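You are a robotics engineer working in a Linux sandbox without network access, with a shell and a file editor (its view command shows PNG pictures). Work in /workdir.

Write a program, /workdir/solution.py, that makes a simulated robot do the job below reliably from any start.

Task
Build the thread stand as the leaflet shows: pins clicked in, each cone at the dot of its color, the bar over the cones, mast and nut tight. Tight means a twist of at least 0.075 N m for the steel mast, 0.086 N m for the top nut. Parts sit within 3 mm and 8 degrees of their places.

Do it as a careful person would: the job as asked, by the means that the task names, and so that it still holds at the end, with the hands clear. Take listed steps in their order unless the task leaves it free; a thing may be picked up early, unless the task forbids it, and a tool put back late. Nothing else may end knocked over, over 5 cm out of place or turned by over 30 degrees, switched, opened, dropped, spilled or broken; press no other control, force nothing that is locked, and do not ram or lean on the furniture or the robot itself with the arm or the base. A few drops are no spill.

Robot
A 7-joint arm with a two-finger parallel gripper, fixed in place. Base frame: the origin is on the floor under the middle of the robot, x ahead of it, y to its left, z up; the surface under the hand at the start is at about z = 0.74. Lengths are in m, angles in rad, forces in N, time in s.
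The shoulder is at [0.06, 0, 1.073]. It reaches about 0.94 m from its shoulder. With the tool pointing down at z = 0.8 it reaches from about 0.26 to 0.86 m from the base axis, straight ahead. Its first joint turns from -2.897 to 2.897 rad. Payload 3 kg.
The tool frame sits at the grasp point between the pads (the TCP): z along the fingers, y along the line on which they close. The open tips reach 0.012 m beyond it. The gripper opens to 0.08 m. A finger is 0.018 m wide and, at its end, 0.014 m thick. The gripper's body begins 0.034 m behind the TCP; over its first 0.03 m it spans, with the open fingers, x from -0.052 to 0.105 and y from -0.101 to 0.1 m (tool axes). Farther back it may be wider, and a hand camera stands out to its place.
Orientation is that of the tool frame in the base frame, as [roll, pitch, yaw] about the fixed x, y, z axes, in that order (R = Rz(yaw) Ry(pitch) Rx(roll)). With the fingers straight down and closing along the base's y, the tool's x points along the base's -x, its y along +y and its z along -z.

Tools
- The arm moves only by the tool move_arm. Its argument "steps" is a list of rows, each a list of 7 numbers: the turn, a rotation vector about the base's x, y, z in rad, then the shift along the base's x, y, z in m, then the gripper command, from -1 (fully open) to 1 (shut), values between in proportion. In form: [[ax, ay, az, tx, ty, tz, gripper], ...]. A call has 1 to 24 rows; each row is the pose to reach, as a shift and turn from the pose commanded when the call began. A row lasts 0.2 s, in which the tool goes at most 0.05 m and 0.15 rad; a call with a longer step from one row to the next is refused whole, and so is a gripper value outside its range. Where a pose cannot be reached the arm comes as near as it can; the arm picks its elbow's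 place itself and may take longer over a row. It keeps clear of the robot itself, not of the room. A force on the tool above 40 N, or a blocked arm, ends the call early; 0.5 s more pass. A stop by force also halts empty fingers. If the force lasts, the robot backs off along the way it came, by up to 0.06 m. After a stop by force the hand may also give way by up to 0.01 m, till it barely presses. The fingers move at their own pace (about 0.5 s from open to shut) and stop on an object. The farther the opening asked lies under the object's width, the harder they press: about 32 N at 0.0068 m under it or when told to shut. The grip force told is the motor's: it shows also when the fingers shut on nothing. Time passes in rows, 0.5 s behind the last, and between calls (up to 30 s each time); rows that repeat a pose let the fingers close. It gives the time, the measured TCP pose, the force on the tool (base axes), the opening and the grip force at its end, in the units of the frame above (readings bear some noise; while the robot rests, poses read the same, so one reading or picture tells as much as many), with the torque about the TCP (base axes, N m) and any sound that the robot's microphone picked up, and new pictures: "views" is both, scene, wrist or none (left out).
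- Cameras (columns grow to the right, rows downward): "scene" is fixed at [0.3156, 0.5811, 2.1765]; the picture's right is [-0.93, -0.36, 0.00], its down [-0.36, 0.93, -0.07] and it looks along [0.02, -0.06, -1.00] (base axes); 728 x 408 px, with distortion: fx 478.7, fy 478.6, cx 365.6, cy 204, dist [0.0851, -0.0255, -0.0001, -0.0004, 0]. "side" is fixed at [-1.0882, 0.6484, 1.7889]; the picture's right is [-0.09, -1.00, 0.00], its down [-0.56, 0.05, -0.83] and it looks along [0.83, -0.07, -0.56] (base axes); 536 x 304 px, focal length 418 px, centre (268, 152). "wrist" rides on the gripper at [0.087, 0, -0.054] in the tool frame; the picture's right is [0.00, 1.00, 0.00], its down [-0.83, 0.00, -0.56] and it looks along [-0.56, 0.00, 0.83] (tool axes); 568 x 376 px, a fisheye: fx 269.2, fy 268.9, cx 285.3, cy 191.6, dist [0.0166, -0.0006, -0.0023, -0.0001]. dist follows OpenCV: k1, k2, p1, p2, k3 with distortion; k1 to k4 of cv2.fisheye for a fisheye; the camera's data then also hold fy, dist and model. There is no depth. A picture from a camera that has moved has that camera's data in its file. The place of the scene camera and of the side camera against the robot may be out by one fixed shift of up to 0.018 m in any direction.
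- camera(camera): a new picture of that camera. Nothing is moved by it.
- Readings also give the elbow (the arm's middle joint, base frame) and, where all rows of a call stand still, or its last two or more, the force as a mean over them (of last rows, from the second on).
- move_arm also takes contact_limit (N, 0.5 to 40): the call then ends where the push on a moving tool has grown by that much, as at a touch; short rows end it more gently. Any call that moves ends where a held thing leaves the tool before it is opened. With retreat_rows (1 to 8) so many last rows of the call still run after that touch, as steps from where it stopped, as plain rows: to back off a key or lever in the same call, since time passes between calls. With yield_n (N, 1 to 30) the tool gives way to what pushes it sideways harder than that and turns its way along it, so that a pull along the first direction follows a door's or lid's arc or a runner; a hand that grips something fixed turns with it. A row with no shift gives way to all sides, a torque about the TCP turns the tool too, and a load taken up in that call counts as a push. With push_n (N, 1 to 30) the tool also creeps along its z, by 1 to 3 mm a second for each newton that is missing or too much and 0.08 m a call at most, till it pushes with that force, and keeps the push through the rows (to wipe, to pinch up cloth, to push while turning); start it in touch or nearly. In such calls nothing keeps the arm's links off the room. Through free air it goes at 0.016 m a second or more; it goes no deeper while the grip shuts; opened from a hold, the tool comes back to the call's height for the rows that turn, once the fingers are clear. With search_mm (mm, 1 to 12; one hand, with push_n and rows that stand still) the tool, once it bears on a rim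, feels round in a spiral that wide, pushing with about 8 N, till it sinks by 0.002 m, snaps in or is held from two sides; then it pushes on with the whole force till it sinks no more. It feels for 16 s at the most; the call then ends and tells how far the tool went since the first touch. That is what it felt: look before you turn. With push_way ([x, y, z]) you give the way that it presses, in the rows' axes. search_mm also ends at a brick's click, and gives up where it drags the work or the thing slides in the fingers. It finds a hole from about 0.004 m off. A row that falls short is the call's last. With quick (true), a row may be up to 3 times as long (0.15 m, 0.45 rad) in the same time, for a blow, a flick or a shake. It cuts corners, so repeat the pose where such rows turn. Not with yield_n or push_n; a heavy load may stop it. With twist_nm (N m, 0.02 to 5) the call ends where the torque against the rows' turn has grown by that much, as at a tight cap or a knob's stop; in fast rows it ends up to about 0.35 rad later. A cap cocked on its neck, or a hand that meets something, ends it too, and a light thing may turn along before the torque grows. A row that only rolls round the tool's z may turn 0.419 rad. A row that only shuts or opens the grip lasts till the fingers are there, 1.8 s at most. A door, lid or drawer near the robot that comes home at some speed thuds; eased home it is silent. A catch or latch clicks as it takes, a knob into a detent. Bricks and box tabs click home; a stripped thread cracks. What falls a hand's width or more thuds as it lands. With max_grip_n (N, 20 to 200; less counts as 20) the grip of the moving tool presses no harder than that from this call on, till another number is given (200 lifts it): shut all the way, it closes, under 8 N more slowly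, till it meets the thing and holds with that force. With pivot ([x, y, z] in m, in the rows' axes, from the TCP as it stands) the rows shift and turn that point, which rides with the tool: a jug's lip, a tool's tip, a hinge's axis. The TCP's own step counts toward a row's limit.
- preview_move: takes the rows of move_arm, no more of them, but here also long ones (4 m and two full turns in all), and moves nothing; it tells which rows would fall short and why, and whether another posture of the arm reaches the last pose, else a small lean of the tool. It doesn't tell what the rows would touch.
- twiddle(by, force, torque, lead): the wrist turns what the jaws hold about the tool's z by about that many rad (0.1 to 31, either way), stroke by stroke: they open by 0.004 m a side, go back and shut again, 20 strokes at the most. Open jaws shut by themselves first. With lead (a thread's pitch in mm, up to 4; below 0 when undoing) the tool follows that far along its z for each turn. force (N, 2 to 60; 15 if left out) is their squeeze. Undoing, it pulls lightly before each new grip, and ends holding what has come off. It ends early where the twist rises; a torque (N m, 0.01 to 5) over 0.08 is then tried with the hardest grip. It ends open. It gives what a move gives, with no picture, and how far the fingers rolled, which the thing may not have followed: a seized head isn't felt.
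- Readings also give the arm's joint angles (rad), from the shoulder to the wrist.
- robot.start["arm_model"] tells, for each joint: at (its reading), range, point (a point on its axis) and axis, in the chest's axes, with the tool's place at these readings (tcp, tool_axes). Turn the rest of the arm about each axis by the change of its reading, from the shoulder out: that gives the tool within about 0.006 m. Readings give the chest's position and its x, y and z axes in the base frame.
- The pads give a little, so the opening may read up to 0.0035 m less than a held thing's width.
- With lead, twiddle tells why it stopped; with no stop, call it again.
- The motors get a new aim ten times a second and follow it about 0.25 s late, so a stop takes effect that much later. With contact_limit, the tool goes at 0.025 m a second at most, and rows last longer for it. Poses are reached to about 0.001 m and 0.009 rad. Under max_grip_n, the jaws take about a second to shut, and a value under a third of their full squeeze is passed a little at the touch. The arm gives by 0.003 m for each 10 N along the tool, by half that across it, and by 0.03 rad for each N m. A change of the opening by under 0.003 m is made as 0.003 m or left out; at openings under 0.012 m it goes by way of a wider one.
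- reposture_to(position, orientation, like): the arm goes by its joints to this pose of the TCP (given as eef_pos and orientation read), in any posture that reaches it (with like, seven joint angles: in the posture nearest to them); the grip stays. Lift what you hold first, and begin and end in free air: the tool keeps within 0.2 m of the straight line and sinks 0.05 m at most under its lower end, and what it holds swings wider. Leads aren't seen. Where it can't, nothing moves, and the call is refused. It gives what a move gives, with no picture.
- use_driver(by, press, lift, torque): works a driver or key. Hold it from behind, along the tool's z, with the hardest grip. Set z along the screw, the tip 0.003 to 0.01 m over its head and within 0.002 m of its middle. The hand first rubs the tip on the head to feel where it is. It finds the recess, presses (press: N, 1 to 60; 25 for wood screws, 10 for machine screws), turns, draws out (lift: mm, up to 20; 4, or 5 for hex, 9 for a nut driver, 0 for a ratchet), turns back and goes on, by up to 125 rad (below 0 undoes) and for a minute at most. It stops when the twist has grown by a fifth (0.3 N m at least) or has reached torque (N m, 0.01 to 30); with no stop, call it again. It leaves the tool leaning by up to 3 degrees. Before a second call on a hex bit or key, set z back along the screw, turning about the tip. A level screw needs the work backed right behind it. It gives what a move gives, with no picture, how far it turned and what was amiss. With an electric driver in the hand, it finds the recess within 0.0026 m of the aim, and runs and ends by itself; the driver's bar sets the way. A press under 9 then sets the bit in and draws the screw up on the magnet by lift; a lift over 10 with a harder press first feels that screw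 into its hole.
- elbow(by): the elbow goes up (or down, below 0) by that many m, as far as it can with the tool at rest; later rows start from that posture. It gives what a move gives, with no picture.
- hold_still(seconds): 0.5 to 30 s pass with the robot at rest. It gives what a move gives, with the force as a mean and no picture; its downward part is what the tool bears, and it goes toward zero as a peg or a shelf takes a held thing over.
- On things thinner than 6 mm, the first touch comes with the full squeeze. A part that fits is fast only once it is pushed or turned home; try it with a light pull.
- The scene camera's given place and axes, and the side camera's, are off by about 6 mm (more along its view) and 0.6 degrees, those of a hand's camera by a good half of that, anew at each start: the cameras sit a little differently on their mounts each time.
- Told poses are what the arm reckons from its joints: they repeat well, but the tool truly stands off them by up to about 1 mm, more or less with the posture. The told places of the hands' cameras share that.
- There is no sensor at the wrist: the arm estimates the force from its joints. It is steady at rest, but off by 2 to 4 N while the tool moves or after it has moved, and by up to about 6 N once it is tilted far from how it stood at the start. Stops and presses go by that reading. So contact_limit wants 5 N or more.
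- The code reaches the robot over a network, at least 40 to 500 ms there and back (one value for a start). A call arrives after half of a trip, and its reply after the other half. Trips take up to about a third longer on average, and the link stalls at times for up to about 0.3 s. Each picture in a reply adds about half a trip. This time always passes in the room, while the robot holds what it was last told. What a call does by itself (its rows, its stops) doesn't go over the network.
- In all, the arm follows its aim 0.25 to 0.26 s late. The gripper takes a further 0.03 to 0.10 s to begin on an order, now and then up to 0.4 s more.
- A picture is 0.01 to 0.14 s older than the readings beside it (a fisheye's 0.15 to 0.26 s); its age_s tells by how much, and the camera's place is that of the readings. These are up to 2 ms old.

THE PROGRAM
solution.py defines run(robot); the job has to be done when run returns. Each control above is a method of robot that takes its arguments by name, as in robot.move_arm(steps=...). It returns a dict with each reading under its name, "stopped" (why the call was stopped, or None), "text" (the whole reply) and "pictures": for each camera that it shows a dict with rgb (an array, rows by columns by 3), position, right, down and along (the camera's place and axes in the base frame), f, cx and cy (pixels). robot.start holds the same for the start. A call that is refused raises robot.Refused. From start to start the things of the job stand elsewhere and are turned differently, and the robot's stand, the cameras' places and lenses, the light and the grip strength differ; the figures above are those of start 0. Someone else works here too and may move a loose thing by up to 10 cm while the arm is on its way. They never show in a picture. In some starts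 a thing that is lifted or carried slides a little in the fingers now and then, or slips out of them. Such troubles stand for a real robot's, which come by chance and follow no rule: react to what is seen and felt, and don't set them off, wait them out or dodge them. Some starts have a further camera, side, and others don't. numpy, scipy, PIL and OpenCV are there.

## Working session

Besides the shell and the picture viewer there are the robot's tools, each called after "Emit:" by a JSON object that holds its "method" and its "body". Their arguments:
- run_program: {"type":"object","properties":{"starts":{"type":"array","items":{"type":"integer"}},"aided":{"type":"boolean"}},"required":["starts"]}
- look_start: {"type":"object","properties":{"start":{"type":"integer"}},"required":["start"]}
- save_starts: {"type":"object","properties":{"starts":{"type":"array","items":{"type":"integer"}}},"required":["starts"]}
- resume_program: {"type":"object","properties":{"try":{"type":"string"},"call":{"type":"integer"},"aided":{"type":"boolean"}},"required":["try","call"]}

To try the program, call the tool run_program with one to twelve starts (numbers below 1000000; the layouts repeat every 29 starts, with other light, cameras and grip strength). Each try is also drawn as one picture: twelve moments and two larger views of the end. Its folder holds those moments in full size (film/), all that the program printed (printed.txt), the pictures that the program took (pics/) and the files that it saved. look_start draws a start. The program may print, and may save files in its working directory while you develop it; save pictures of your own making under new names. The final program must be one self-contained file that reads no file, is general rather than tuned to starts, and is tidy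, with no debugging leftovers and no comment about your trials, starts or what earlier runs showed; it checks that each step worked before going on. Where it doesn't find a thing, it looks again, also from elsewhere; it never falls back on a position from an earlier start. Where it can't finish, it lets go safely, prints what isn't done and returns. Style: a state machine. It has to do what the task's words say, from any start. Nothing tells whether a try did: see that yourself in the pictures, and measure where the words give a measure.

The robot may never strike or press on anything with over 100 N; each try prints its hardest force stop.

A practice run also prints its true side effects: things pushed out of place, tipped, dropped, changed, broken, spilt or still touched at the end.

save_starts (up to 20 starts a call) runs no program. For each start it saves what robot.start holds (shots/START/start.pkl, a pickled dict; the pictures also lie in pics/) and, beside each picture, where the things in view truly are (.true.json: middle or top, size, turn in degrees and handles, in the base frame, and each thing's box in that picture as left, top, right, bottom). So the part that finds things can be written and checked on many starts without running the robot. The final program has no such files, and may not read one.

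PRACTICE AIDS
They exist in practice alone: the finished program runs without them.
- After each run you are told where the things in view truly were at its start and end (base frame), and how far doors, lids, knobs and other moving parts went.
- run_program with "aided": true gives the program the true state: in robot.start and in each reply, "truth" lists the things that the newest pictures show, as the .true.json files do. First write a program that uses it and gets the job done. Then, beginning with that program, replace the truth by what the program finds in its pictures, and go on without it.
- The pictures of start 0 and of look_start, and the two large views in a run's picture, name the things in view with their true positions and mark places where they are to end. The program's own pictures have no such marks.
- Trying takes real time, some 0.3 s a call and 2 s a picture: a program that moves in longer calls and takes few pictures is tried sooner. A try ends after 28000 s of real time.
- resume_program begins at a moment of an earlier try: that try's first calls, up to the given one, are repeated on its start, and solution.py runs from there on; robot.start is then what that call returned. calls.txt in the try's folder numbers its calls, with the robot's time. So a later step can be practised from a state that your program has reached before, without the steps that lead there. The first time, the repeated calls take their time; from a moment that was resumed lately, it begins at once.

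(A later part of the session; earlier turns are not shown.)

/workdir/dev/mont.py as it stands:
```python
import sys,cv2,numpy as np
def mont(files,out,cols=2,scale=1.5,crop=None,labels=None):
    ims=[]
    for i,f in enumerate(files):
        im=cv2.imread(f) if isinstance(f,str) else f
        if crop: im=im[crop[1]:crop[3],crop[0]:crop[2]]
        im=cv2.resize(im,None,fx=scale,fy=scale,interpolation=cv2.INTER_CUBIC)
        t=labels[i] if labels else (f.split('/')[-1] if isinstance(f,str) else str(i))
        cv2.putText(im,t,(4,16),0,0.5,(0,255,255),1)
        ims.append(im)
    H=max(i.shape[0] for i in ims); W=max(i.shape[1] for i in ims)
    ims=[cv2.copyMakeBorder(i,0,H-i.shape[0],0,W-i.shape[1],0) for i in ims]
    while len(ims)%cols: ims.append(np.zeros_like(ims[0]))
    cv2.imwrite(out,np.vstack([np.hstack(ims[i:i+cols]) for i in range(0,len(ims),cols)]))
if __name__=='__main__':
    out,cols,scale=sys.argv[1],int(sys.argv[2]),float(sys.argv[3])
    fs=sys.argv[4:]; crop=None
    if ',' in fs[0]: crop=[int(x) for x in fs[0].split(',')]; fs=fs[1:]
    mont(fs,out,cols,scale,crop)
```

```bash
cd /workdir && cat src/h_build.py | sed -n 480,914p
```

```text
    @staticmethod
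    def drags(thing):
        """Where the fingertips could press on the thing, and the ways they could then move it."""
        if thing.lean:
            if np.sin(thing.lean) < 0.7:
                return [([thing.middle + HEIGHT[thing.kind] / 2 * UP], circle(16))] * (thing.kind in DISCS)
            *centre, radius = balls(thing)[len(balls(thing)) // 2]
            crest = lift([centre[:2]], min(centre[2] + radius, thing.top))
            along, across = (heading(thing.yaw + turn + np.array([0.0, np.pi])) for turn in (0.0, np.pi / 2))
            rolls = [(crest - radius * lift(0.5 * way, 0.13), [way]) for way in across if thing.kind not in RODS]
            return [(crest, along)] + rolls
        if thing.kind == "pad":
            rings = (0.008 * circle(8), 0.016 * circle(8), 0.022 * circle(24))
            return [(lift(thing.xy + ring, thing.top), circle(16)) for ring in rings]
        return [(lift([thing.xy], thing.top), circle(16))] if thing.kind in ("bar", "nut") else []

    def plan_drag(self, thing, ease):
        """Plans to slide or roll a part with the fingertips to where the hand has more room for it."""
        def outcome(spot):
            now, then = (max(self.planner.polar(part.xy)[0], self.FAR) for part in (thing, spot))
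            return best_of(self.pick_grips(spot, others))[0] + 10 * (now - then)

        others, longest = self.scene.obstacles(but=thing), 0.24 if thing.lean else 0.12
        all_round = Planner.YAWS + np.radians(3.7) * self.setbacks      # other ones after each setback
        yaws = thing.yaw + (np.array([-np.pi, np.pi]) / 2 if thing.kind in RODS else all_round)
        return any(self.plan_slide(thing, self.planner.touches(points, yaws, others), DRAG_OPENING, ways, longest,
                                   outcome, ease + 0.2) for points, ways in self.drags(thing))

    # ---- states: fetching a part

    def drag(self):
        """Puts the fingertips on a flat part and slides it along."""
        arm, thing, start, end = self.arm, self.job.thing, self.job.pick, self.job.place
        arm.opening = DRAG_OPENING
        view = self.look_from(self.viewpoint(thing.middle, start, self.LOOK_HEIGHT, 0.3))
        self.scene.check(view)
        arm.raise_elbow()
        self.scene.loose.remove(thing)
        view = self.look_from(self.planner.within_reach(start.at_height(start.position[2] + 0.028)))
        if not self.still_there(view, thing):
            raise Setback(f"the {thing.kind} is no longer where it was")
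        heights = start.position[2] + np.array([0.018, 0.01])
        arm.steer(np.zeros(3), start.position[:2], start.axes, heights, contact_limit=7)
        for _ in range(3):
            arm.shift(start.position[2] - 0.012 - arm.position[2], step=0.002, contact_limit=5)
            DBG('  touch', (arm.position - start.position) * 1e3, arm.reply['ft_force'], arm.reply['stopped'])
            if arm.position[2] < start.position[2] + 0.003:
                break
        arm.shift(-0.002, rest=1)
        DBG('  press', (arm.position - start.position) * 1e3, arm.reply['ft_force'])
        arm.line(arm.aim + end.position - start.position, step=0.005, contact_limit=20, views="wrist")
        DBG('  dragged', (arm.position - end.position) * 1e3, arm.reply['stopped'], arm.reply['ft_force'], PIC())
        arm.shift(0.03, step=0.01)
        self.setbacks += 1
        return State.RECOVER

    def inspect(self):
        """Looks whether the part and what stands round it are still there, and measures its place."""
        thing, grip = self.job.thing, self.job.pick
        self.arm.opening = HANDLING[thing.kind].opening
        is_rod = thing.kind in RODS
        point = lift(thing.xy, thing.foot + np.mean(RODS[thing.kind]) if is_rod else thing.top)
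        if is_rod:
            stance, z = replace(grip, tilt=max(grip.tilt, -0.1)), point[2] + 0.16
            poses = [self.viewpoint(point, stance, z, 0.45 - min(stance.tilt, 0.1), aside) for aside in (0.09, -0.09)]
        else:
            poses = [self.viewpoint(point, grip, self.LOOK_HEIGHT, 0.3)]
        views = [self.look_from(pose) for pose in poses]
        self.scene.check(views[-1])
        self.arm.raise_elbow()
        if is_rod:
            xy, evidence = find_rod(views, thing)
            DBG('  rod', round(evidence, 2))
            xy = xy if evidence > 0.35 else None
        elif thing.kind == "bar":
            bar = fit_rigid(thing, bar_marks(views[0], thing, 0.008))
            xy = bar and bar.xy
            if bar:
                self.job.pick = replace(grip, yaw=grip.yaw + wrap(bar.yaw - thing.yaw))
                thing.yaw = bar.yaw
        else:
            slant = 0.55 - 0.12 * (self.setbacks % 3)
            xy = measure_round(self.look_from(self.viewpoint(point, grip, thing.top + 0.06, slant)), thing)
        if xy is None:
            raise Setback(f"the {thing.kind} is no longer where it was")
        DBG('  seen', (xy - thing.xy) * 1e3)
        self.job.pick = replace(self.job.pick, position=grip.position + lift(xy - thing.xy, 0.0))
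        thing.xy = xy
        return State.PICK

    def still_there(self, view, thing):
        """A last glance from just above the part."""
        if thing.kind == "bar":
            return bool(bar_marks(view, thing, 0.003))
        if thing.kind in RODS or thing.lean:
            return True
        if thing.kind in DISCS:
            redness = view.sample(lift(thing.xy + (RADIUS[thing.kind] - 0.006) * circle(12), thing.top))[:, 2]
            DBG('  redness', np.nanmin(redness), np.isfinite(redness).sum())
            return (redness < 0.3).sum() <= 1
        rim = lift(thing.xy + 0.014 * circle(8), thing.top)
        return not view.project(rim)[1].all() or measure_round(view, thing, 0.004) is not None

    def pick(self):
        """Comes down round the part, shuts the jaws on it and lifts it clear."""
        arm, thing, grip = self.arm, self.job.thing, self.job.pick
        handling, depth = HANDLING[thing.kind], grip.position[2]
        above = max(thing.top + 0.024, depth + 0.02)
        arm.opening = self.opening(thing, grip.yaw)
        there = self.still_there(self.look_from(self.planner.within_reach(grip.at_height(above))), thing)
        self.scene.loose.remove(thing)
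        DBG('  there', there, PIC())
        if not there and self.setbacks < 2:
            raise Setback(f"the {thing.kind} is no longer where it was")
        heights = [above - 0.007, (above + depth) / 2 - 0.003, depth + 0.003, depth]
        arm.steer(np.zeros(3), grip.position[:2], grip.axes, heights, contact_limit=7)
        DBG('  at', (arm.position - grip.position) * 1e3, SWIVEL(self))
        if np.linalg.norm(arm.position - grip.position) > 0.0025:
            raise Setback(f"the fingers did not get round the {thing.kind}")
        arm.set_jaws(handling.squeeze)
        arm.set_jaws(handling.squeeze, rest=14 if thing.kind == "pad" else 0, views="wrist")
        DBG('  grip', arm.width, arm.reply['grasp_force'], PIC())
        if abs(arm.width - handling.width) > 0.004 or not arm.feels_grip():
            self.vain_grips.append(thing.middle)
            raise Setback(f"the jaws did not get hold of the {thing.kind}")
        self.load = Load.of(thing, arm.position, arm.axes)
        if thing.foot == IN_HOLE:
            return State.PRESS_HOME
        self.felt = felt_pixels(self.view(), thing) if thing.kind == "pad" and not thing.lean else None
        for _ in range(2):
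            stopped = arm.shift(depth + 0.036 - arm.position[2], step=0.006, contact_limit=20)
            self.check_hold()
            if not stopped:
                return State.SET_DOWN if self.job.station is None else State.CARRY
        self.let_go()
        raise Setback(f"the {thing.kind} did not come up")

    def upright(self, xy, z, yaw):
        """The pose at which the load hangs upright, with its underside over xy at the height z."""
        return self.load.pose(Thing(self.load.kind, xy, yaw, z))

    def hover(self, xy, z, yaw):
        return self.look_from(self.planner.within_reach(self.upright(xy, z, yaw)))

    def carry(self):
        """Takes the part over its place, looks where the base is now and how the part sits in the hand."""
        scene, job = self.scene, self.job
        low = HANDLING[self.load.kind].entry + 0.03
        view = self.hover(scene.base.at(job.station), low, job.place.yaw)
        if not job.thing.lean and not scene.track_base(view):
            grip = Pose(self.arm.position, job.place.yaw, self.arm.pose.tilt)
            poses = self.viewpoints(lift(scene.base.at(job.station), PLATE), scene.landmarks(), grip,
                                    max(grip.position[2], 1.02), scene.obstacles())
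            if not any(scene.track_base(self.look_from(pose)) for pose in poses[:7:3]):
                raise Setback("the base is no longer where it was")
            view = self.hover(scene.base.at(job.station), low, job.place.yaw)
        DBG('  arrive', PIC(), self.arm.width)
        self.arm.raise_elbow()
        if self.load.kind == "pad": DBG('  felt', self.felt.sum(), (view.redness()[self.felt] < 0.25).sum())
        if self.load.kind == "pad" and (view.redness()[self.felt] < 0.25).sum() > 50 and self.setbacks < 3:
            raise Setback("the pad has slid in the fingers")
        return State.FIT

    # ---- states: fitting it

    @property
    def foot(self):
        """Where the underside of the load is."""
        return self.arm.position + self.arm.axes @ self.load.foot

    def lower(self, z):
        """Lowers the load's underside to z, or till it bears on something; mere rubbing does not stop it."""
        for _ in range(5):
            before = self.foot[2]
            stopped = self.arm.shift(z - before, step=0.003, rest=1, contact_limit=6)
            self.check_hold()
            if not stopped or before - self.foot[2] < 0.0015 or self.foot[2] < z + 0.002:
                break

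    def press(self, force, rows, **options):
        self.arm.line(rest=rows, push_n=force, push_way=[0, 0, -1], **options)
        self.check_hold()

    def approach(self, xy, axes, entry, goal):
        """Lowers the load at xy, well aimed by the time it gets to the entry, on to the goal or till it bears."""
        heights = entry + np.array([0.020, 0.013, 0.008, 0.005, 0.0025])
        self.arm.sounds = ""
        self.arm.steer(self.load.foot, xy, axes, heights, contact_limit=7)
        self.check_hold()
        DBG('  over', (self.foot - lift(xy, entry)) * 1e3, SWIVEL(self))
        self.lower(goal)
        DBG('  lowered', (self.foot - lift(xy, entry)) * 1e3, self.arm.sounds)

    def tap_round(self, xy):
        """Taps the load down at places round xy till it sinks. A pin with play would follow a rubbing search."""
        landed = self.foot[2]
        for offset in np.r_[0.002 * circle(6), 0.004 * circle(12)]:
            self.arm.shift(landed + 0.006 - self.foot[2], step=0.005)
            self.arm.steer(self.load.foot, xy + offset, self.arm.axes, [landed + 0.003], contact_limit=7)
            self.lower(landed - 0.007)
            DBG('  search tap', offset * 1e3, (self.foot - lift(xy, landed)) * 1e3)
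            if self.foot[2] < landed - 0.004:
                return True
        return False

    def put_on(self, xy, axes, entry, goal):
        """Lowers the load onto the pin or into the hole at xy, and feels for it if need be. Did it go in?

        A part that has slid down in the fingers bears too early, so the height alone doesn't tell.
        """
        self.approach(xy, axes, entry, goal)
        found = self.foot[2] < entry - 0.0025 or self.arm.clicked()
        if not found and self.load.kind == "pin" and self.foot[2] > entry + 0.002:
            self.press(30, 7)
            found = self.arm.clicked()
            DBG('  search press', (self.foot - lift(xy, entry)) * 1e3, self.arm.sounds)
        if not found and self.load.kind != "pad":
            if self.load.kind in ("holder", "cone"):
                found = self.tap_round(xy)
            else:
                self.press(8, 3, search_mm=6 if self.load.retries else 4)
                found = "sank" in (self.arm.reply["stopped"] or "") or self.arm.clicked()
                DBG('  search', (self.foot - lift(xy, entry)) * 1e3, self.arm.sounds, (self.arm.reply['stopped'] or '')[17:50])
            self.lower(goal)
        return found or self.foot[2] < entry - 0.0025

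    def let_go(self):
        opening, self.load = HANDLING[self.load.kind].opening, None
        self.arm.set_jaws(opening)
        self.arm.aim_at_reading()

    def fit(self):
        """Brings the part down to its seat or onto its thread."""
        kind, place = self.load.kind, self.job.place
        handling = HANDLING[kind]
        yaw = place.yaw
        if kind == "bar":
            yaw += wrap(2 * (self.scene.base.yaw - yaw)) / 2
        goal = handling.release - (0.003 if handling.release == handling.seat else 0.0)
        xy = self.scene.base.at(self.job.station)
        if not self.put_on(xy, self.upright(xy, goal, yaw).axes, handling.entry, goal):
            raise Setback(f"the {kind} did not find its place")
        if kind == "pin":
            self.click_in()
        elif kind in THREAD_PITCH:
            self.start_thread()
        elif kind != "pad" and self.foot[2] > (handling.entry + handling.release) / 2:
            raise Setback(f"the {kind} got stuck on its way down")
        return self.leave_on_base()

    def leave_on_base(self):
        self.scene.put_on_base(self.load.kind, self.job.station)
        self.let_go()
        self.arm.withdraw()
        return State.TIGHTEN if self.scene.slack else State.VERIFY

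    def press_home(self):
        """Sets a pin upright that was found standing loose in its hole, and clicks it in."""
        pose = self.upright(self.job.thing.xy, self.foot[2], self.job.place.yaw)
        self.arm.sounds = ""
        self.arm.steer(self.load.foot, self.job.thing.xy, pose.axes, [self.foot[2]] * 2)
        self.click_in()
        return self.leave_on_base()

    def click_in(self):
        for force in (25, 30, 30):
            self.press(force, 7)
            DBG('  press', force, self.arm.sounds, (self.foot[2] - HANDLING['pin'].seat) * 1e3)
            if self.arm.clicked():
                return
        raise Setback("the pin did not click in")

    def start_thread(self):
        """Gives the part a quarter turn, unless it is a mast that was picked up lying and is held by its middle."""
        self.screwed = 0.0
        if not self.job.thing.lean:
            self.arm.turn_about(self.foot[:2], -np.pi / 2, push_n=5, push_way=[0, 0, -1])
            self.check_hold()
            DBG('  quarter', (self.foot[2] - HANDLING[self.load.kind].seat) * 1e3, self.arm.reply['stopped'])

    def push_down(self):
        """Pushes a pad that is caught on the tip of its pin down, with a fingertip on either side of the pin."""
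        station, tip = self.scene.caught_pad(self.views), HANDLING["pad"].entry
        grips = self.place_grips("pad", station, self.scene)
        poses = ranked((merit / (0.1 + abs(pose.tilt)), pose) for merit, pose in grips)
        if not poses:
            raise Setback("the hand has no room to push the pad down")
        self.arm.opening = 0.018
        self.travel(self.planner.within_reach(poses[0].at_height(tip + 0.05)))
        self.arm.steer(np.zeros(3), poses[0].position[:2], poses[0].axes, [tip + 0.04, tip + 0.034], contact_limit=7)
        for _ in range(3):
            stopped = self.arm.shift(tip - 0.005 - self.arm.position[2], step=0.003, contact_limit=8)
            DBG('  push down', (self.arm.position[2] - tip) * 1e3, self.arm.reply['ft_force'], stopped)
            if not stopped:
                break
        self.setbacks += 1
        return State.RECOVER

    def reach_round(self, kind, xy, yaw, z):
        """Brings the open hand down round the mast or a part that is on it."""
        self.arm.opening = HANDLING[kind].opening
        self.travel(self.planner.within_reach(Pose(lift(xy, self.scene.seated("nut", 0.0).top + 0.04), yaw)))
        if self.arm.steer(np.zeros(3), xy, pointing(yaw), z + np.array([0.03, 0.02, 0.008, 0.0]), contact_limit=7):
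            raise Setback(f"the fingers did not get round the {kind}")

    def tighten(self):
        """Screws the part down. It pauses just short of the thread's end, while the bar can still be turned."""
        arm, scene, kind = self.arm, self.scene, self.scene.slack
        xy, z = scene.base.xy, HANDLING[kind].seat + HANDLING[kind].hold_at + 0.0015
        if np.linalg.norm(arm.position - lift(xy, z)) > 0.035 or abs(arm.pose.tilt) > 0.4:
            self.reach_round(kind, xy, self.planner.polar(xy)[1], z)
        for _ in range(3):
            # The hand sags as it turns, so it is aimed anew after every few strokes.
            arm.ease_wrist(*self.planner.roll_range)
            arm.steer(np.zeros(3), xy, pointing(arm.pose.yaw), [z] * 3)
            rolled, twist = arm.twiddle(10, THREAD_PITCH[kind])
            DBG('  twiddle', (arm.position - lift(xy, z)) * 1e3, rolled, arm.reply.get('heard'), arm.reply['stopped'])
            self.screwed += rolled / (2 * np.pi) * THREAD_PITCH[kind] / 1000
            if twist >= TIGHT_ENOUGH:
                scene.slack = None
                break
        arm.set_jaws(HANDLING[kind].opening)
        arm.line(self.planner.ceiling(arm.pose, scene.seated(kind, 0.0).top + 0.035).position, step=0.015)
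        arm.turn_about(arm.aim[:2], arm.joints[6] + 0.4)
        if scene.slack and self.screwed > 3 * THREAD_LENGTH:
            scene.doubt_last()
            raise Setback(f"the {kind} does not come tight")
        if not scene.slack and self.screwed < THREAD_LENGTH / 2:
            scene.doubt_last()
            raise Setback(f"the {kind} jammed before it was down")
        return State.VERIFY

    def look_at_fitted(self, kind, station):
        """A view that shows the part in its place, if need be from another side; None if there is none."""
        scene, part = self.scene, self.scene.seated(kind, station)
        if kind in ("bar", "nut"):
            centre, z = lift(part.xy, 0.90), 1.12
            points = [lift(scene.seated("bar", 0.0).at(x), part.top) for x in STATIONS]
        else:
            centre, z = lift(part.xy, PLATE), self.LOOK_HEIGHT
            points = list(lift(part.xy + 1.3 * RADIUS[kind] * circle(6), part.top if kind != "mast" else 0.85))
        grip = Pose(self.arm.position, self.arm.pose.yaw)
        poses = self.viewpoints(centre, 2 * points + scene.landmarks(), grip, z, scene.obstacles(but_station=station))
        for pose in poses[:7:3]:
            view = self.look_from(pose)
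            scene.track_base(view)
            if scene.sits(view, kind, station) and (kind != "nut" or scene.track_bar(view)):
                return view
        return None

    def verify(self):
        """Looks whether the part last fitted sits where it should."""
        kind, station = self.scene.fitted[-1]
        view = self.look_at_fitted(kind, station)
        if not view:
            self.scene.doubt_last()
            raise Setback(f"the {kind} does not show in its place")
        DBG('  done', PIC(), self.arm.reply['time_s'], 'skew %.1f' % np.degrees(self.scene.skew) if self.scene.skew else '')
        self.setbacks = 0
        self.scene.check(view)
        return State.CHOOSE

    def align(self):
        """Turns the bar on the mast until it is over the cones."""
        arm, scene, bar = self.arm, self.scene, self.scene.seated("bar", 0.0)
        self.alignments += 1
        yaw = self.planner.polar(bar.xy)[1] + 0.8 + scene.skew / 2
        yaw += wrap(2 * (bar.yaw - yaw)) / 2
        self.reach_round("bar", bar.xy - 0.032 * heading(yaw), yaw, bar.foot + HANDLING["bar"].hold_at - 0.002)
        arm.set_jaws(0.0, max_grip_n=20)
        arm.turn_about(bar.xy, -scene.skew)
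        arm.line(rest=2)
        arm.set_jaws(HANDLING["bar"].opening, max_grip_n=200)
        arm.shift(0.04, step=0.015)
        scene.skew = 0.0
        if not self.look_at_fitted("bar", 0.0):
            raise Setback("the bar does not show on the mast")
        DBG('  aligned', PIC(), 'skew %.1f' % np.degrees(scene.skew))
        return State.CHOOSE

    # ---- states: when something has gone wrong

    def set_down(self):
        """Puts the load on its new spot, or back where it came from."""
        thing, rest = self.job.thing, self.job.place if self.job.station is None else self.job.pick
        foot = rest.position + rest.axes @ self.load.foot
        in_rack = thing.foot == IN_RACK
        entry = RACK if in_rack else foot[2]
        self.travel(self.planner.within_reach(rest.at_height(rest.position[2] + entry - foot[2] + 0.03)))
        if in_rack:
            rests = self.put_on(thing.xy, rest.axes, entry, IN_RACK - 0.0005) and self.foot[2] < entry - 0.005
        else:
            self.approach(foot[:2], rest.axes, entry, entry - 0.0005)
            rests = self.foot[2] < entry + 0.02
        if not rests:
            raise Setback(f"the {thing.kind} could not be set down")
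        thing.xy, thing.foot = self.foot[:2], TABLE if self.job.station is None else thing.foot
        self.let_go()
        self.arm.withdraw()
        if thing.lean:
            self.setbacks += 1
        else:
            self.scene.loose.append(thing)
        return State.RECOVER if self.setbacks else State.CHOOSE

    def recover(self):
        """Frees the hand and goes back to looking."""
        if self.load and not self.holding():
            self.load = None
        if self.setbacks > self.MOST_SETBACKS + 3 * bool(self.load):
            return State.FINISH
        if self.load:
            self.rise()
            self.load.retries += 1
            again = self.job.station is not None and self.load.retries % 2 and self.setbacks <= self.MOST_SETBACKS
            return State.CARRY if again else State.SET_DOWN
        if self.job and self.arm.opening < HANDLING[self.job.thing.kind].opening:
            self.arm.set_jaws(HANDLING[self.job.thing.kind].opening)
        self.unwind()
        return State.SURVEY if self.tour else State.EXPLORE

    def finish(self):
        """Lets go of whatever is still held, where it bears on something, and takes the hand clear."""
        if self.load:
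            self.lower(TABLE)
            self.let_go()
        self.rise()
        self.arm.opening = 0.08
        self.travel(self.lookout(self.planner.polar(self.arm.position)[1]))
        return State.END


def run(robot):
    Builder(robot).run()
```

```bash
cd /workdir && cat dev/data.py; cat src/z_debug.py | head -80; cat runs/058_start303/printed.txt | cut -c1-200 | tail -60
```

```text
import sys,glob,json,pickle,cv2,numpy as np
sys.path.insert(0,'/workdir/dev')
from mont import mont
def load_src():
    import types
    m=types.ModuleType('sol'); sys.modules['sol']=m
    code=''.join(open(f).read() for f in sorted(glob.glob('/workdir/src/[a-z]_*.py')))
    open('/tmp/sol_all.py','w').write(code)
    exec(compile(code,'/tmp/sol_all.py','exec'),m.__dict__); return m
def pic(f):
    j=json.load(open(f.replace('.png','.json'))); j['rgb']=cv2.imread(f)[...,::-1].copy(); j['file']=f; return j
def pics(run,cam='wrist'):
    return [pic(f) for f in sorted(glob.glob(f'/workdir/runs/{run}/pics/*_{cam}.png'))]
def truth(start):
    T={}
    for f in glob.glob(f'/workdir/shots/{start%29}/pics/*.true.json'):
        j=json.load(open(f)); j=j if isinstance(j,list) else j.get('things',j)
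        for t in j: T[(t['name'],tuple(t['centre']))]=t
    return list(T.values())
def tobgr(c):
    L,a,b=np.moveaxis(c,-1,0); r=L+(a+b)/3; 
    im=np.exp(np.dstack([r-a,r-b,r]))*np.array([170,150,125])
    return np.nan_to_num(im).clip(0,255).astype(np.uint8)
def wrist_files(run):
    r=glob.glob(f'/workdir/runs/{run}*')[0]
    return sorted(glob.glob(r+'/pics/*_wrist.png'),key=lambda f:int(f.split('/')[-1].split('_')[0]))
def replay(S,run,n=None,survey=True):
    """Builder after explore+survey from a run's pictures"""
    import re
    r=glob.glob(f'/workdir/runs/{run}*')[0]; st=int(r.split('start')[-1])
    if n is None: n=int(re.search(r'views (\d+)',open((glob.glob(r+'/debug.txt')+[r+'/printed.txt'])[0]).read()).group(1))
    class R: pass
    F=wrist_files(run); rb=R(); rb.start=pickle.load(open(f'/workdir/shots/{st%29}/start.pkl','rb')); rb.start['pictures']['wrist']=pic(F[0]); B=S.Builder(rb)
    P=[pic(f) for f in F[1:n+1]]; B.table=np.median([S.table_colour(p) for p in P[:6]],0)
    V=[S.View(p,B.mount,B.table) for p in P]
    B.mount,B.base=S.calibrate(V,B.find_base(V),np.zeros(6))
    B.white=S.plate_colour(V,B.base,0.09,0.03); B.dots={x:S.plate_colour(V,B.base,x,-0.04)-B.white for x in S.STATIONS}; B.views=V; B.V=V
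    B.get=lambda i:S.View(pic(F[i]),B.mount,B.table)
    if survey: B.survey()
    return B
def checkpoints(S,run):
    from resume import states
    return [(n,name,S._load(blob),p) for n,name,blob,p in states(run)]


_N = [0, 0]
np.set_printoptions(precision=2, suppress=True, linewidth=200)
_LOG = [None]
def DBG(*a):
    t = ' '.join(str(round(float(x), 4) if isinstance(x, (float, np.floating)) else x) for x in a).replace('np.float64', '').replace('array', '')
    if _LOG[0]: _LOG[0].write(t + '\n'); _LOG[0].flush()
    else: _print(t)
import builtins
_print = builtins.print
def print(*a):
    _print(*[str(x)[:110] for x in a])
    if _LOG[0]: DBG('>>>', PIC(), *a)
def PIC(): return f'c{_N[0]}/p{_N[1]}'
def SWIVEL(b):
    q = b.arm.reply['joint angles']; pose = b.arm.pose; po = b.planner.posture(pose)
    if po is None: return 'unreach'
    line = unit(po.wrist - b.planner.shoulder); e = np.array(b.arm.reply['elbow']) - b.planner.shoulder
    up = unit(UP - line * line[2]); return 'swivel %.0f' % np.degrees(np.arctan2(e @ np.cross(up, line), e @ up))
class _Counting:
    def __init__(s, r): s.r = r; s.start = r.start; s.Refused = getattr(r, 'Refused', Exception)
    def __getattr__(s, n):
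        f = getattr(s.r, n)
        def g(**k):
            _N[0] += 1
            if n == 'move_arm' and _DROP[0] is not None and len(k['steps']) > _DROP[0]:
                j, _DROP[0] = _DROP[0], None
                rows = [list(r) for r in k['steps'][:j + 3]]; shut = rows[0][6]
                rows += [list(rows[-1]) for _ in range(j + 3 - len(rows))]
                for r in rows[j:]: r[6] = 1 - _DROP[1] / 0.04
                o = f(steps=rows, views='none'); DBG('   ** DROP', PIC(), o.get('heard'), o['eef_pos'])
                o = f(steps=[[0, 0, 0, 0, 0, 0, shut]] * 3, views='none'); _N[0] += 1
                o['stopped'] = 'the held thing left the tool'
                return o
            if n == 'move_arm' and _DROP[0] is not None: _DROP[0] -= len(k['steps'])
            o = f(**k)
            for t in o.get('truth') or []:
                if t['name'] != 'x' and _LOG[0]:
                    with open('truth.jsonl', 'a') as h: h.write(json.dumps([_N[1], t]) + '\n')
            if 'wrist' in (o.get('pictures') or {}): _N[1] += 1; o['pictures']['wrist']['_n'] = _N[1]
            if 'out of reach' in o['text'] and n != 'elbow': DBG('   !!', _N[0], n, 'out of reach', o['joint angles'])
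            if 'left the tool' in o['text'] and 'contact_limit' in k: DBG('   !!', _N[0], n, 'left tool in touch move')
            if _N[0] >= _UNTIL: raise _Stop()
            if o.get('heard') and o['heard'] != 'snap' or o.get('stopped') and 'contact_limit' not in k and 'push_n' not in k and n == 'move_arm': DBG('   !!', _N[0], n, o.get('heard'), o.get('stopped'))
            return o
        return g
_DROP = [None, 0.0]
_DROPS = {}     # (kind, n-th carry) -> share of the way
_CARRIES = {}
import json
_hover, _follow = Builder.hover, Arm.follow
def _hover2(b, *a):
    key = (b.load.kind, _CARRIES.get(b.load.kind, 0))
    if getattr(b.load, 'seen', None) is None:
        b.load.seen = True; _CARRIES[key[0]] = key[1] + 1
        if key in _DROPS: b.arm.share = _DROPS[key]; _DROP[1] = HANDLING[key[0]].opening
    return _hover(b, *a)
def _follow2(arm, legs, **k):
    share = arm.__dict__.pop('share', None)
    if share is not None: _DROP[0] = int(share * sum(len(l) // 2 + 2 for l in legs if len(l) > 1))
    return _follow(arm, legs, **k)
Builder.hover, Arm.follow = _hover2, _follow2
import pickle, sys, types, io, base64, zlib
_CL = [Scene, Thing, Pose, Load, Job, Planner, Arm, Builder, State]
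class _P(pickle.Pickler):
    def persistent_id(s, o):
        if isinstance(o, type) and o in _CL: return o.__name__
        if isinstance(o, State): return 'State.' + o.name
        if isinstance(o, _Counting): return 'None'
        if isinstance(o, View): return '_view(%r, %r)' % (o.picture.get('_n'), o.gap)
    def reducer_override(s, o):
        if type(o) in _CL and not isinstance(o, State):
            d = dict(o.__dict__)
            if type(o) is Arm: d['reply'] = {k: v for k, v in d['reply'].items() if k != 'pictures'}
            return (object.__new__, (type(o),), d)
        return NotImplemented
class _U(pickle.Unpickler):
    def persistent_load(s, p): return eval(p)
def _view(n, gap):
inspect: the holder is no longer where it was
choose: the hand has no room to take a holder to its place
choose: the hand has no room to take a holder to its place
choose: the hand has no room to take a holder to its place
choose: the hand has no room to take a holder to its place
carry: the cone slipped out of the fingers
carry: the cone slipped out of the fingers
choose: no cone is to be seen
choose: no cone is to be seen
choose: no cone is to be seen
choose: no cone is to be seen
choose: no cone is to be seen
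choose: no cone is to be seen
Not done: 1 x cone, 1 x bar, 1 x nut
```

```bash
cd /workdir && grep -n "" runs/058_start303/debug.txt | sed -n '/c923/,$p' | cut -c1-260 | head -50; echo; grep -n "" runs/058_start303/debug.txt | sed -n '/c427/,/c512/p' | cut -c1-420 | head -30; cat dev/pv.py
```

```text
327:>>> c923/p400 carry: the cone slipped out of the fingers
328:   ** unwind [ 0.59  0.76 -0.34  1.3   0.26  1.12 -0.29]
329:   ** unwound [ 0.4   0.12 -0.04  1.71  0.    1.31  0.  ]
330:survey c949/p420 base(0.576,0.402,-44) rack(0.331,0.693,134) leaf(0.712,0.501,308) bar(0.484,0.317,126) cone(0.725,0.051) cone(0.855,0.220) nut(0.422,0.243)
331:  seek cone [((0.44), [0.796, 0.368, 0.766]), ((0.37), [0.791, 0.365, 0.774]), ((0.37), [0.784, 0.368, 0.789])]
332:  refit 0.3661 ([0.7975, 0.3676, 0.7622], ([127.11,  94.  ]))
333:  close c955/p424
334:>>> c955/p424 choose: no cone is to be seen
335:   ** unwind [ 0.42  1.08  0.14  0.93 -0.14  1.14 -2.45]
336:   ** unwound [ 0.55  0.12 -0.06  1.72  0.01  1.31 -0.01]
337:  sits [-7.28  3.6 ]
338:survey c980/p444 base(0.576,0.402,-44) rack(0.331,0.693,134) leaf(0.712,0.501,308) bar(0.484,0.316,126) cone(0.725,0.051) cone(0.855,0.220) hold(0.756,0.415) nut(0.422,0.244)
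339:  seek cone [((0.44), [0.795, 0.37, 0.767]), ((0.41), [0.808, 0.355, 0.763]), ((0.37), [0.787, 0.371, 0.779])]
340:  refit 0.3851 ([0.7971, 0.3677, 0.7631], ([126.73,  94.75]))
341:  close c986/p448
342:>>> c986/p448 choose: no cone is to be seen
343:   ** unwind [ 0.44  1.08  0.11  0.91 -0.12  1.16 -2.46]
344:   ** unwound [ 0.53  0.12 -0.04  1.71  0.01  1.31  0.  ]
345:survey c1021/p477 base(0.576,0.402,-44) rack(0.331,0.693,134) leaf(0.712,0.501,308) bar(0.483,0.317,126) cone(0.855,0.220) cone(0.725,0.051) nut(0.422,0.244)
346:  seek cone [((0.43), [0.796, 0.367, 0.765]), ((0.4), [0.786, 0.365, 0.786]), ((0.38), [0.793, 0.362, 0.771])]
347:  refit 0.3859 ([0.7968, 0.3678, 0.7617], ([126.24,  92.97]))
348:  close c1027/p481
349:>>> c1027/p481 choose: no cone is to be seen
350:   ** unwind [ 0.4   1.08  0.17  0.92 -0.17  1.15 -2.45]
351:   ** unwound [ 0.53  0.12 -0.03  1.71  0.    1.31  0.  ]
352:survey c1063/p511 base(0.576,0.402,-44) rack(0.331,0.693,134) leaf(0.712,0.501,308) bar(0.484,0.316,126) cone(0.725,0.051) cone(0.856,0.219) hold(0.902,0.229) nut(0.422,0.243)
353:  seek cone [((0.44), [0.798, 0.369, 0.764]), ((0.37), [0.81, 0.358, 0.761]), ((0.36), [0.796, 0.365, 0.775])]
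354:  refit 0.3947 ([0.7966, 0.3676, 0.7625], ([126.43,  93.39]))
355:  close c1070/p515
356:>>> c1070/p515 choose: no cone is to be seen
357:   ** unwind [ 0.28  1.14  0.43  0.89 -0.43  1.19 -2.36]
358:   ** unwound [ 0.41  0.12  0.09  1.71 -0.01  1.31  0.01]
359:survey c1107/p546 base(0.576,0.402,-44) rack(0.331,0.693,134) leaf(0.712,0.501,308) bar(0.484,0.315,126) cone(0.725,0.051) cone(0.856,0.220) hold(0.756,0.416) nut(0.421,0.243)
360:  seek cone [((0.44), [0.797, 0.367, 0.763]), ((0.38), [0.795, 0.366, 0.773]), ((0.38), [0.807, 0.355, 0.762])]
361:  refit 0.4378 ([0.7967, 0.3676, 0.7626], ([126.52,  94.15]))
362:  close c1113/p550
363:>>> c1113/p550 choose: no cone is to be seen
364:   ** unwind [ 0.39  1.09  0.2   0.9  -0.19  1.17 -2.44]
365:   ** unwound [ 0.5   0.12 -0.01  1.71 -0.    1.31  0.  ]
366:survey c1148/p579 base(0.576,0.402,-44) rack(0.331,0.693,134) leaf(0.712,0.501,308) bar(0.483,0.316,126) cone(0.725,0.051) cone(0.855,0.220) nut(0.421,0.243)
367:  seek cone [((0.45), [0.798, 0.369, 0.764]), ((0.39), [0.794, 0.366, 0.776]), ((0.38), [0.785, 0.364, 0.779])]
368:  refit 0.4037 ([0.7966, 0.3678, 0.7635], ([126.22,  95.45]))
369:  close c1155/p583
370:>>> c1155/p583 choose: no cone is to be seen
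371:>>> c1159/p583 Not done: 1 x cone, 1 x bar, 1 x nut

200:  done c427/p126 1293.5 
201:>>> c427/p126 choose: the hand has no room to take a holder to its place
202:   ** unwind [ 0.78  0.29 -0.04  1.73  0.01  1.12 -0.24]
203:   ** unwound [ 0.79  0.12 -0.05  1.72  0.    1.3   0.  ]
204:survey c452/p146 base(0.576,0.402,-44) rack(0.331,0.693,134) leaf(0.712,0.501,308) bar(0.483,0.316,126) cone(0.701,0.186) cone(0.754,0.257) cone(0.779,0.138) cone(0.578,0.144) cone(0.725,0.051) cone(0.855,0.220) hold(0.817,0.264) nut(0.422,0.243)
205:>>> c452/p146 choose: the hand has no room to take a holder to its place
206:   ** unwind [ 0.6   0.41  0.07  1.58 -0.04  1.14 -2.98]
207:   ** unwound [ 0.76  0.12 -0.11  1.71  0.01  1.31 -0.01]
208:survey c477/p166 base(0.576,0.402,-44) rack(0.331,0.693,134) leaf(0.712,0.501,308) bar(0.484,0.313,126) cone(0.701,0.186) cone(0.754,0.257) cone(0.725,0.051) cone(0.780,0.138) cone(0.578,0.144) cone(0.855,0.220) hold(0.817,0.264) nut(0.421,0.243)
209:>>> c477/p166 choose: the hand has no room to take a holder to its place
210:   ** unwind [ 0.54  0.42  0.14  1.58 -0.06  1.15 -2.97]
211:   ** unwound [ 0.7   0.12 -0.04  1.71  0.01  1.31 -0.01]
212:survey c512/p195 base(0.576,0.402,-44) rack(0.331,0.693,134) leaf(0.712,0.501,308) bar(0.482,0.316,126) cone(0.701,0.186) cone(0.754,0.257) cone(0.780,0.139) cone(0.725,0.051) cone(0.856,0.220) cone(0.578,0.144) hold(0.817,0.264) nut(0.422,0.243)
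# usage: pv.py run cols scale [crop] idx...   (idx = n-th wrist picture)
import sys,glob; sys.path.insert(0,'/workdir/dev')
from mont import mont
r=glob.glob(f'/workdir/runs/{sys.argv[1]}*')[0]; F=sorted(glob.glob(r+'/pics/*_wrist.png'),key=lambda f:int(f.split('/')[-1].split('_')[0]))
a=sys.argv[4:]; crop=None
if ',' in a[0]: crop=[int(x) for x in a[0].split(',')]; a=a[1:]
mont([F[int(i)] for i in a],'/workdir/v/a.png',int(sys.argv[2]),float(sys.argv[3]),crop,labels=a)
```

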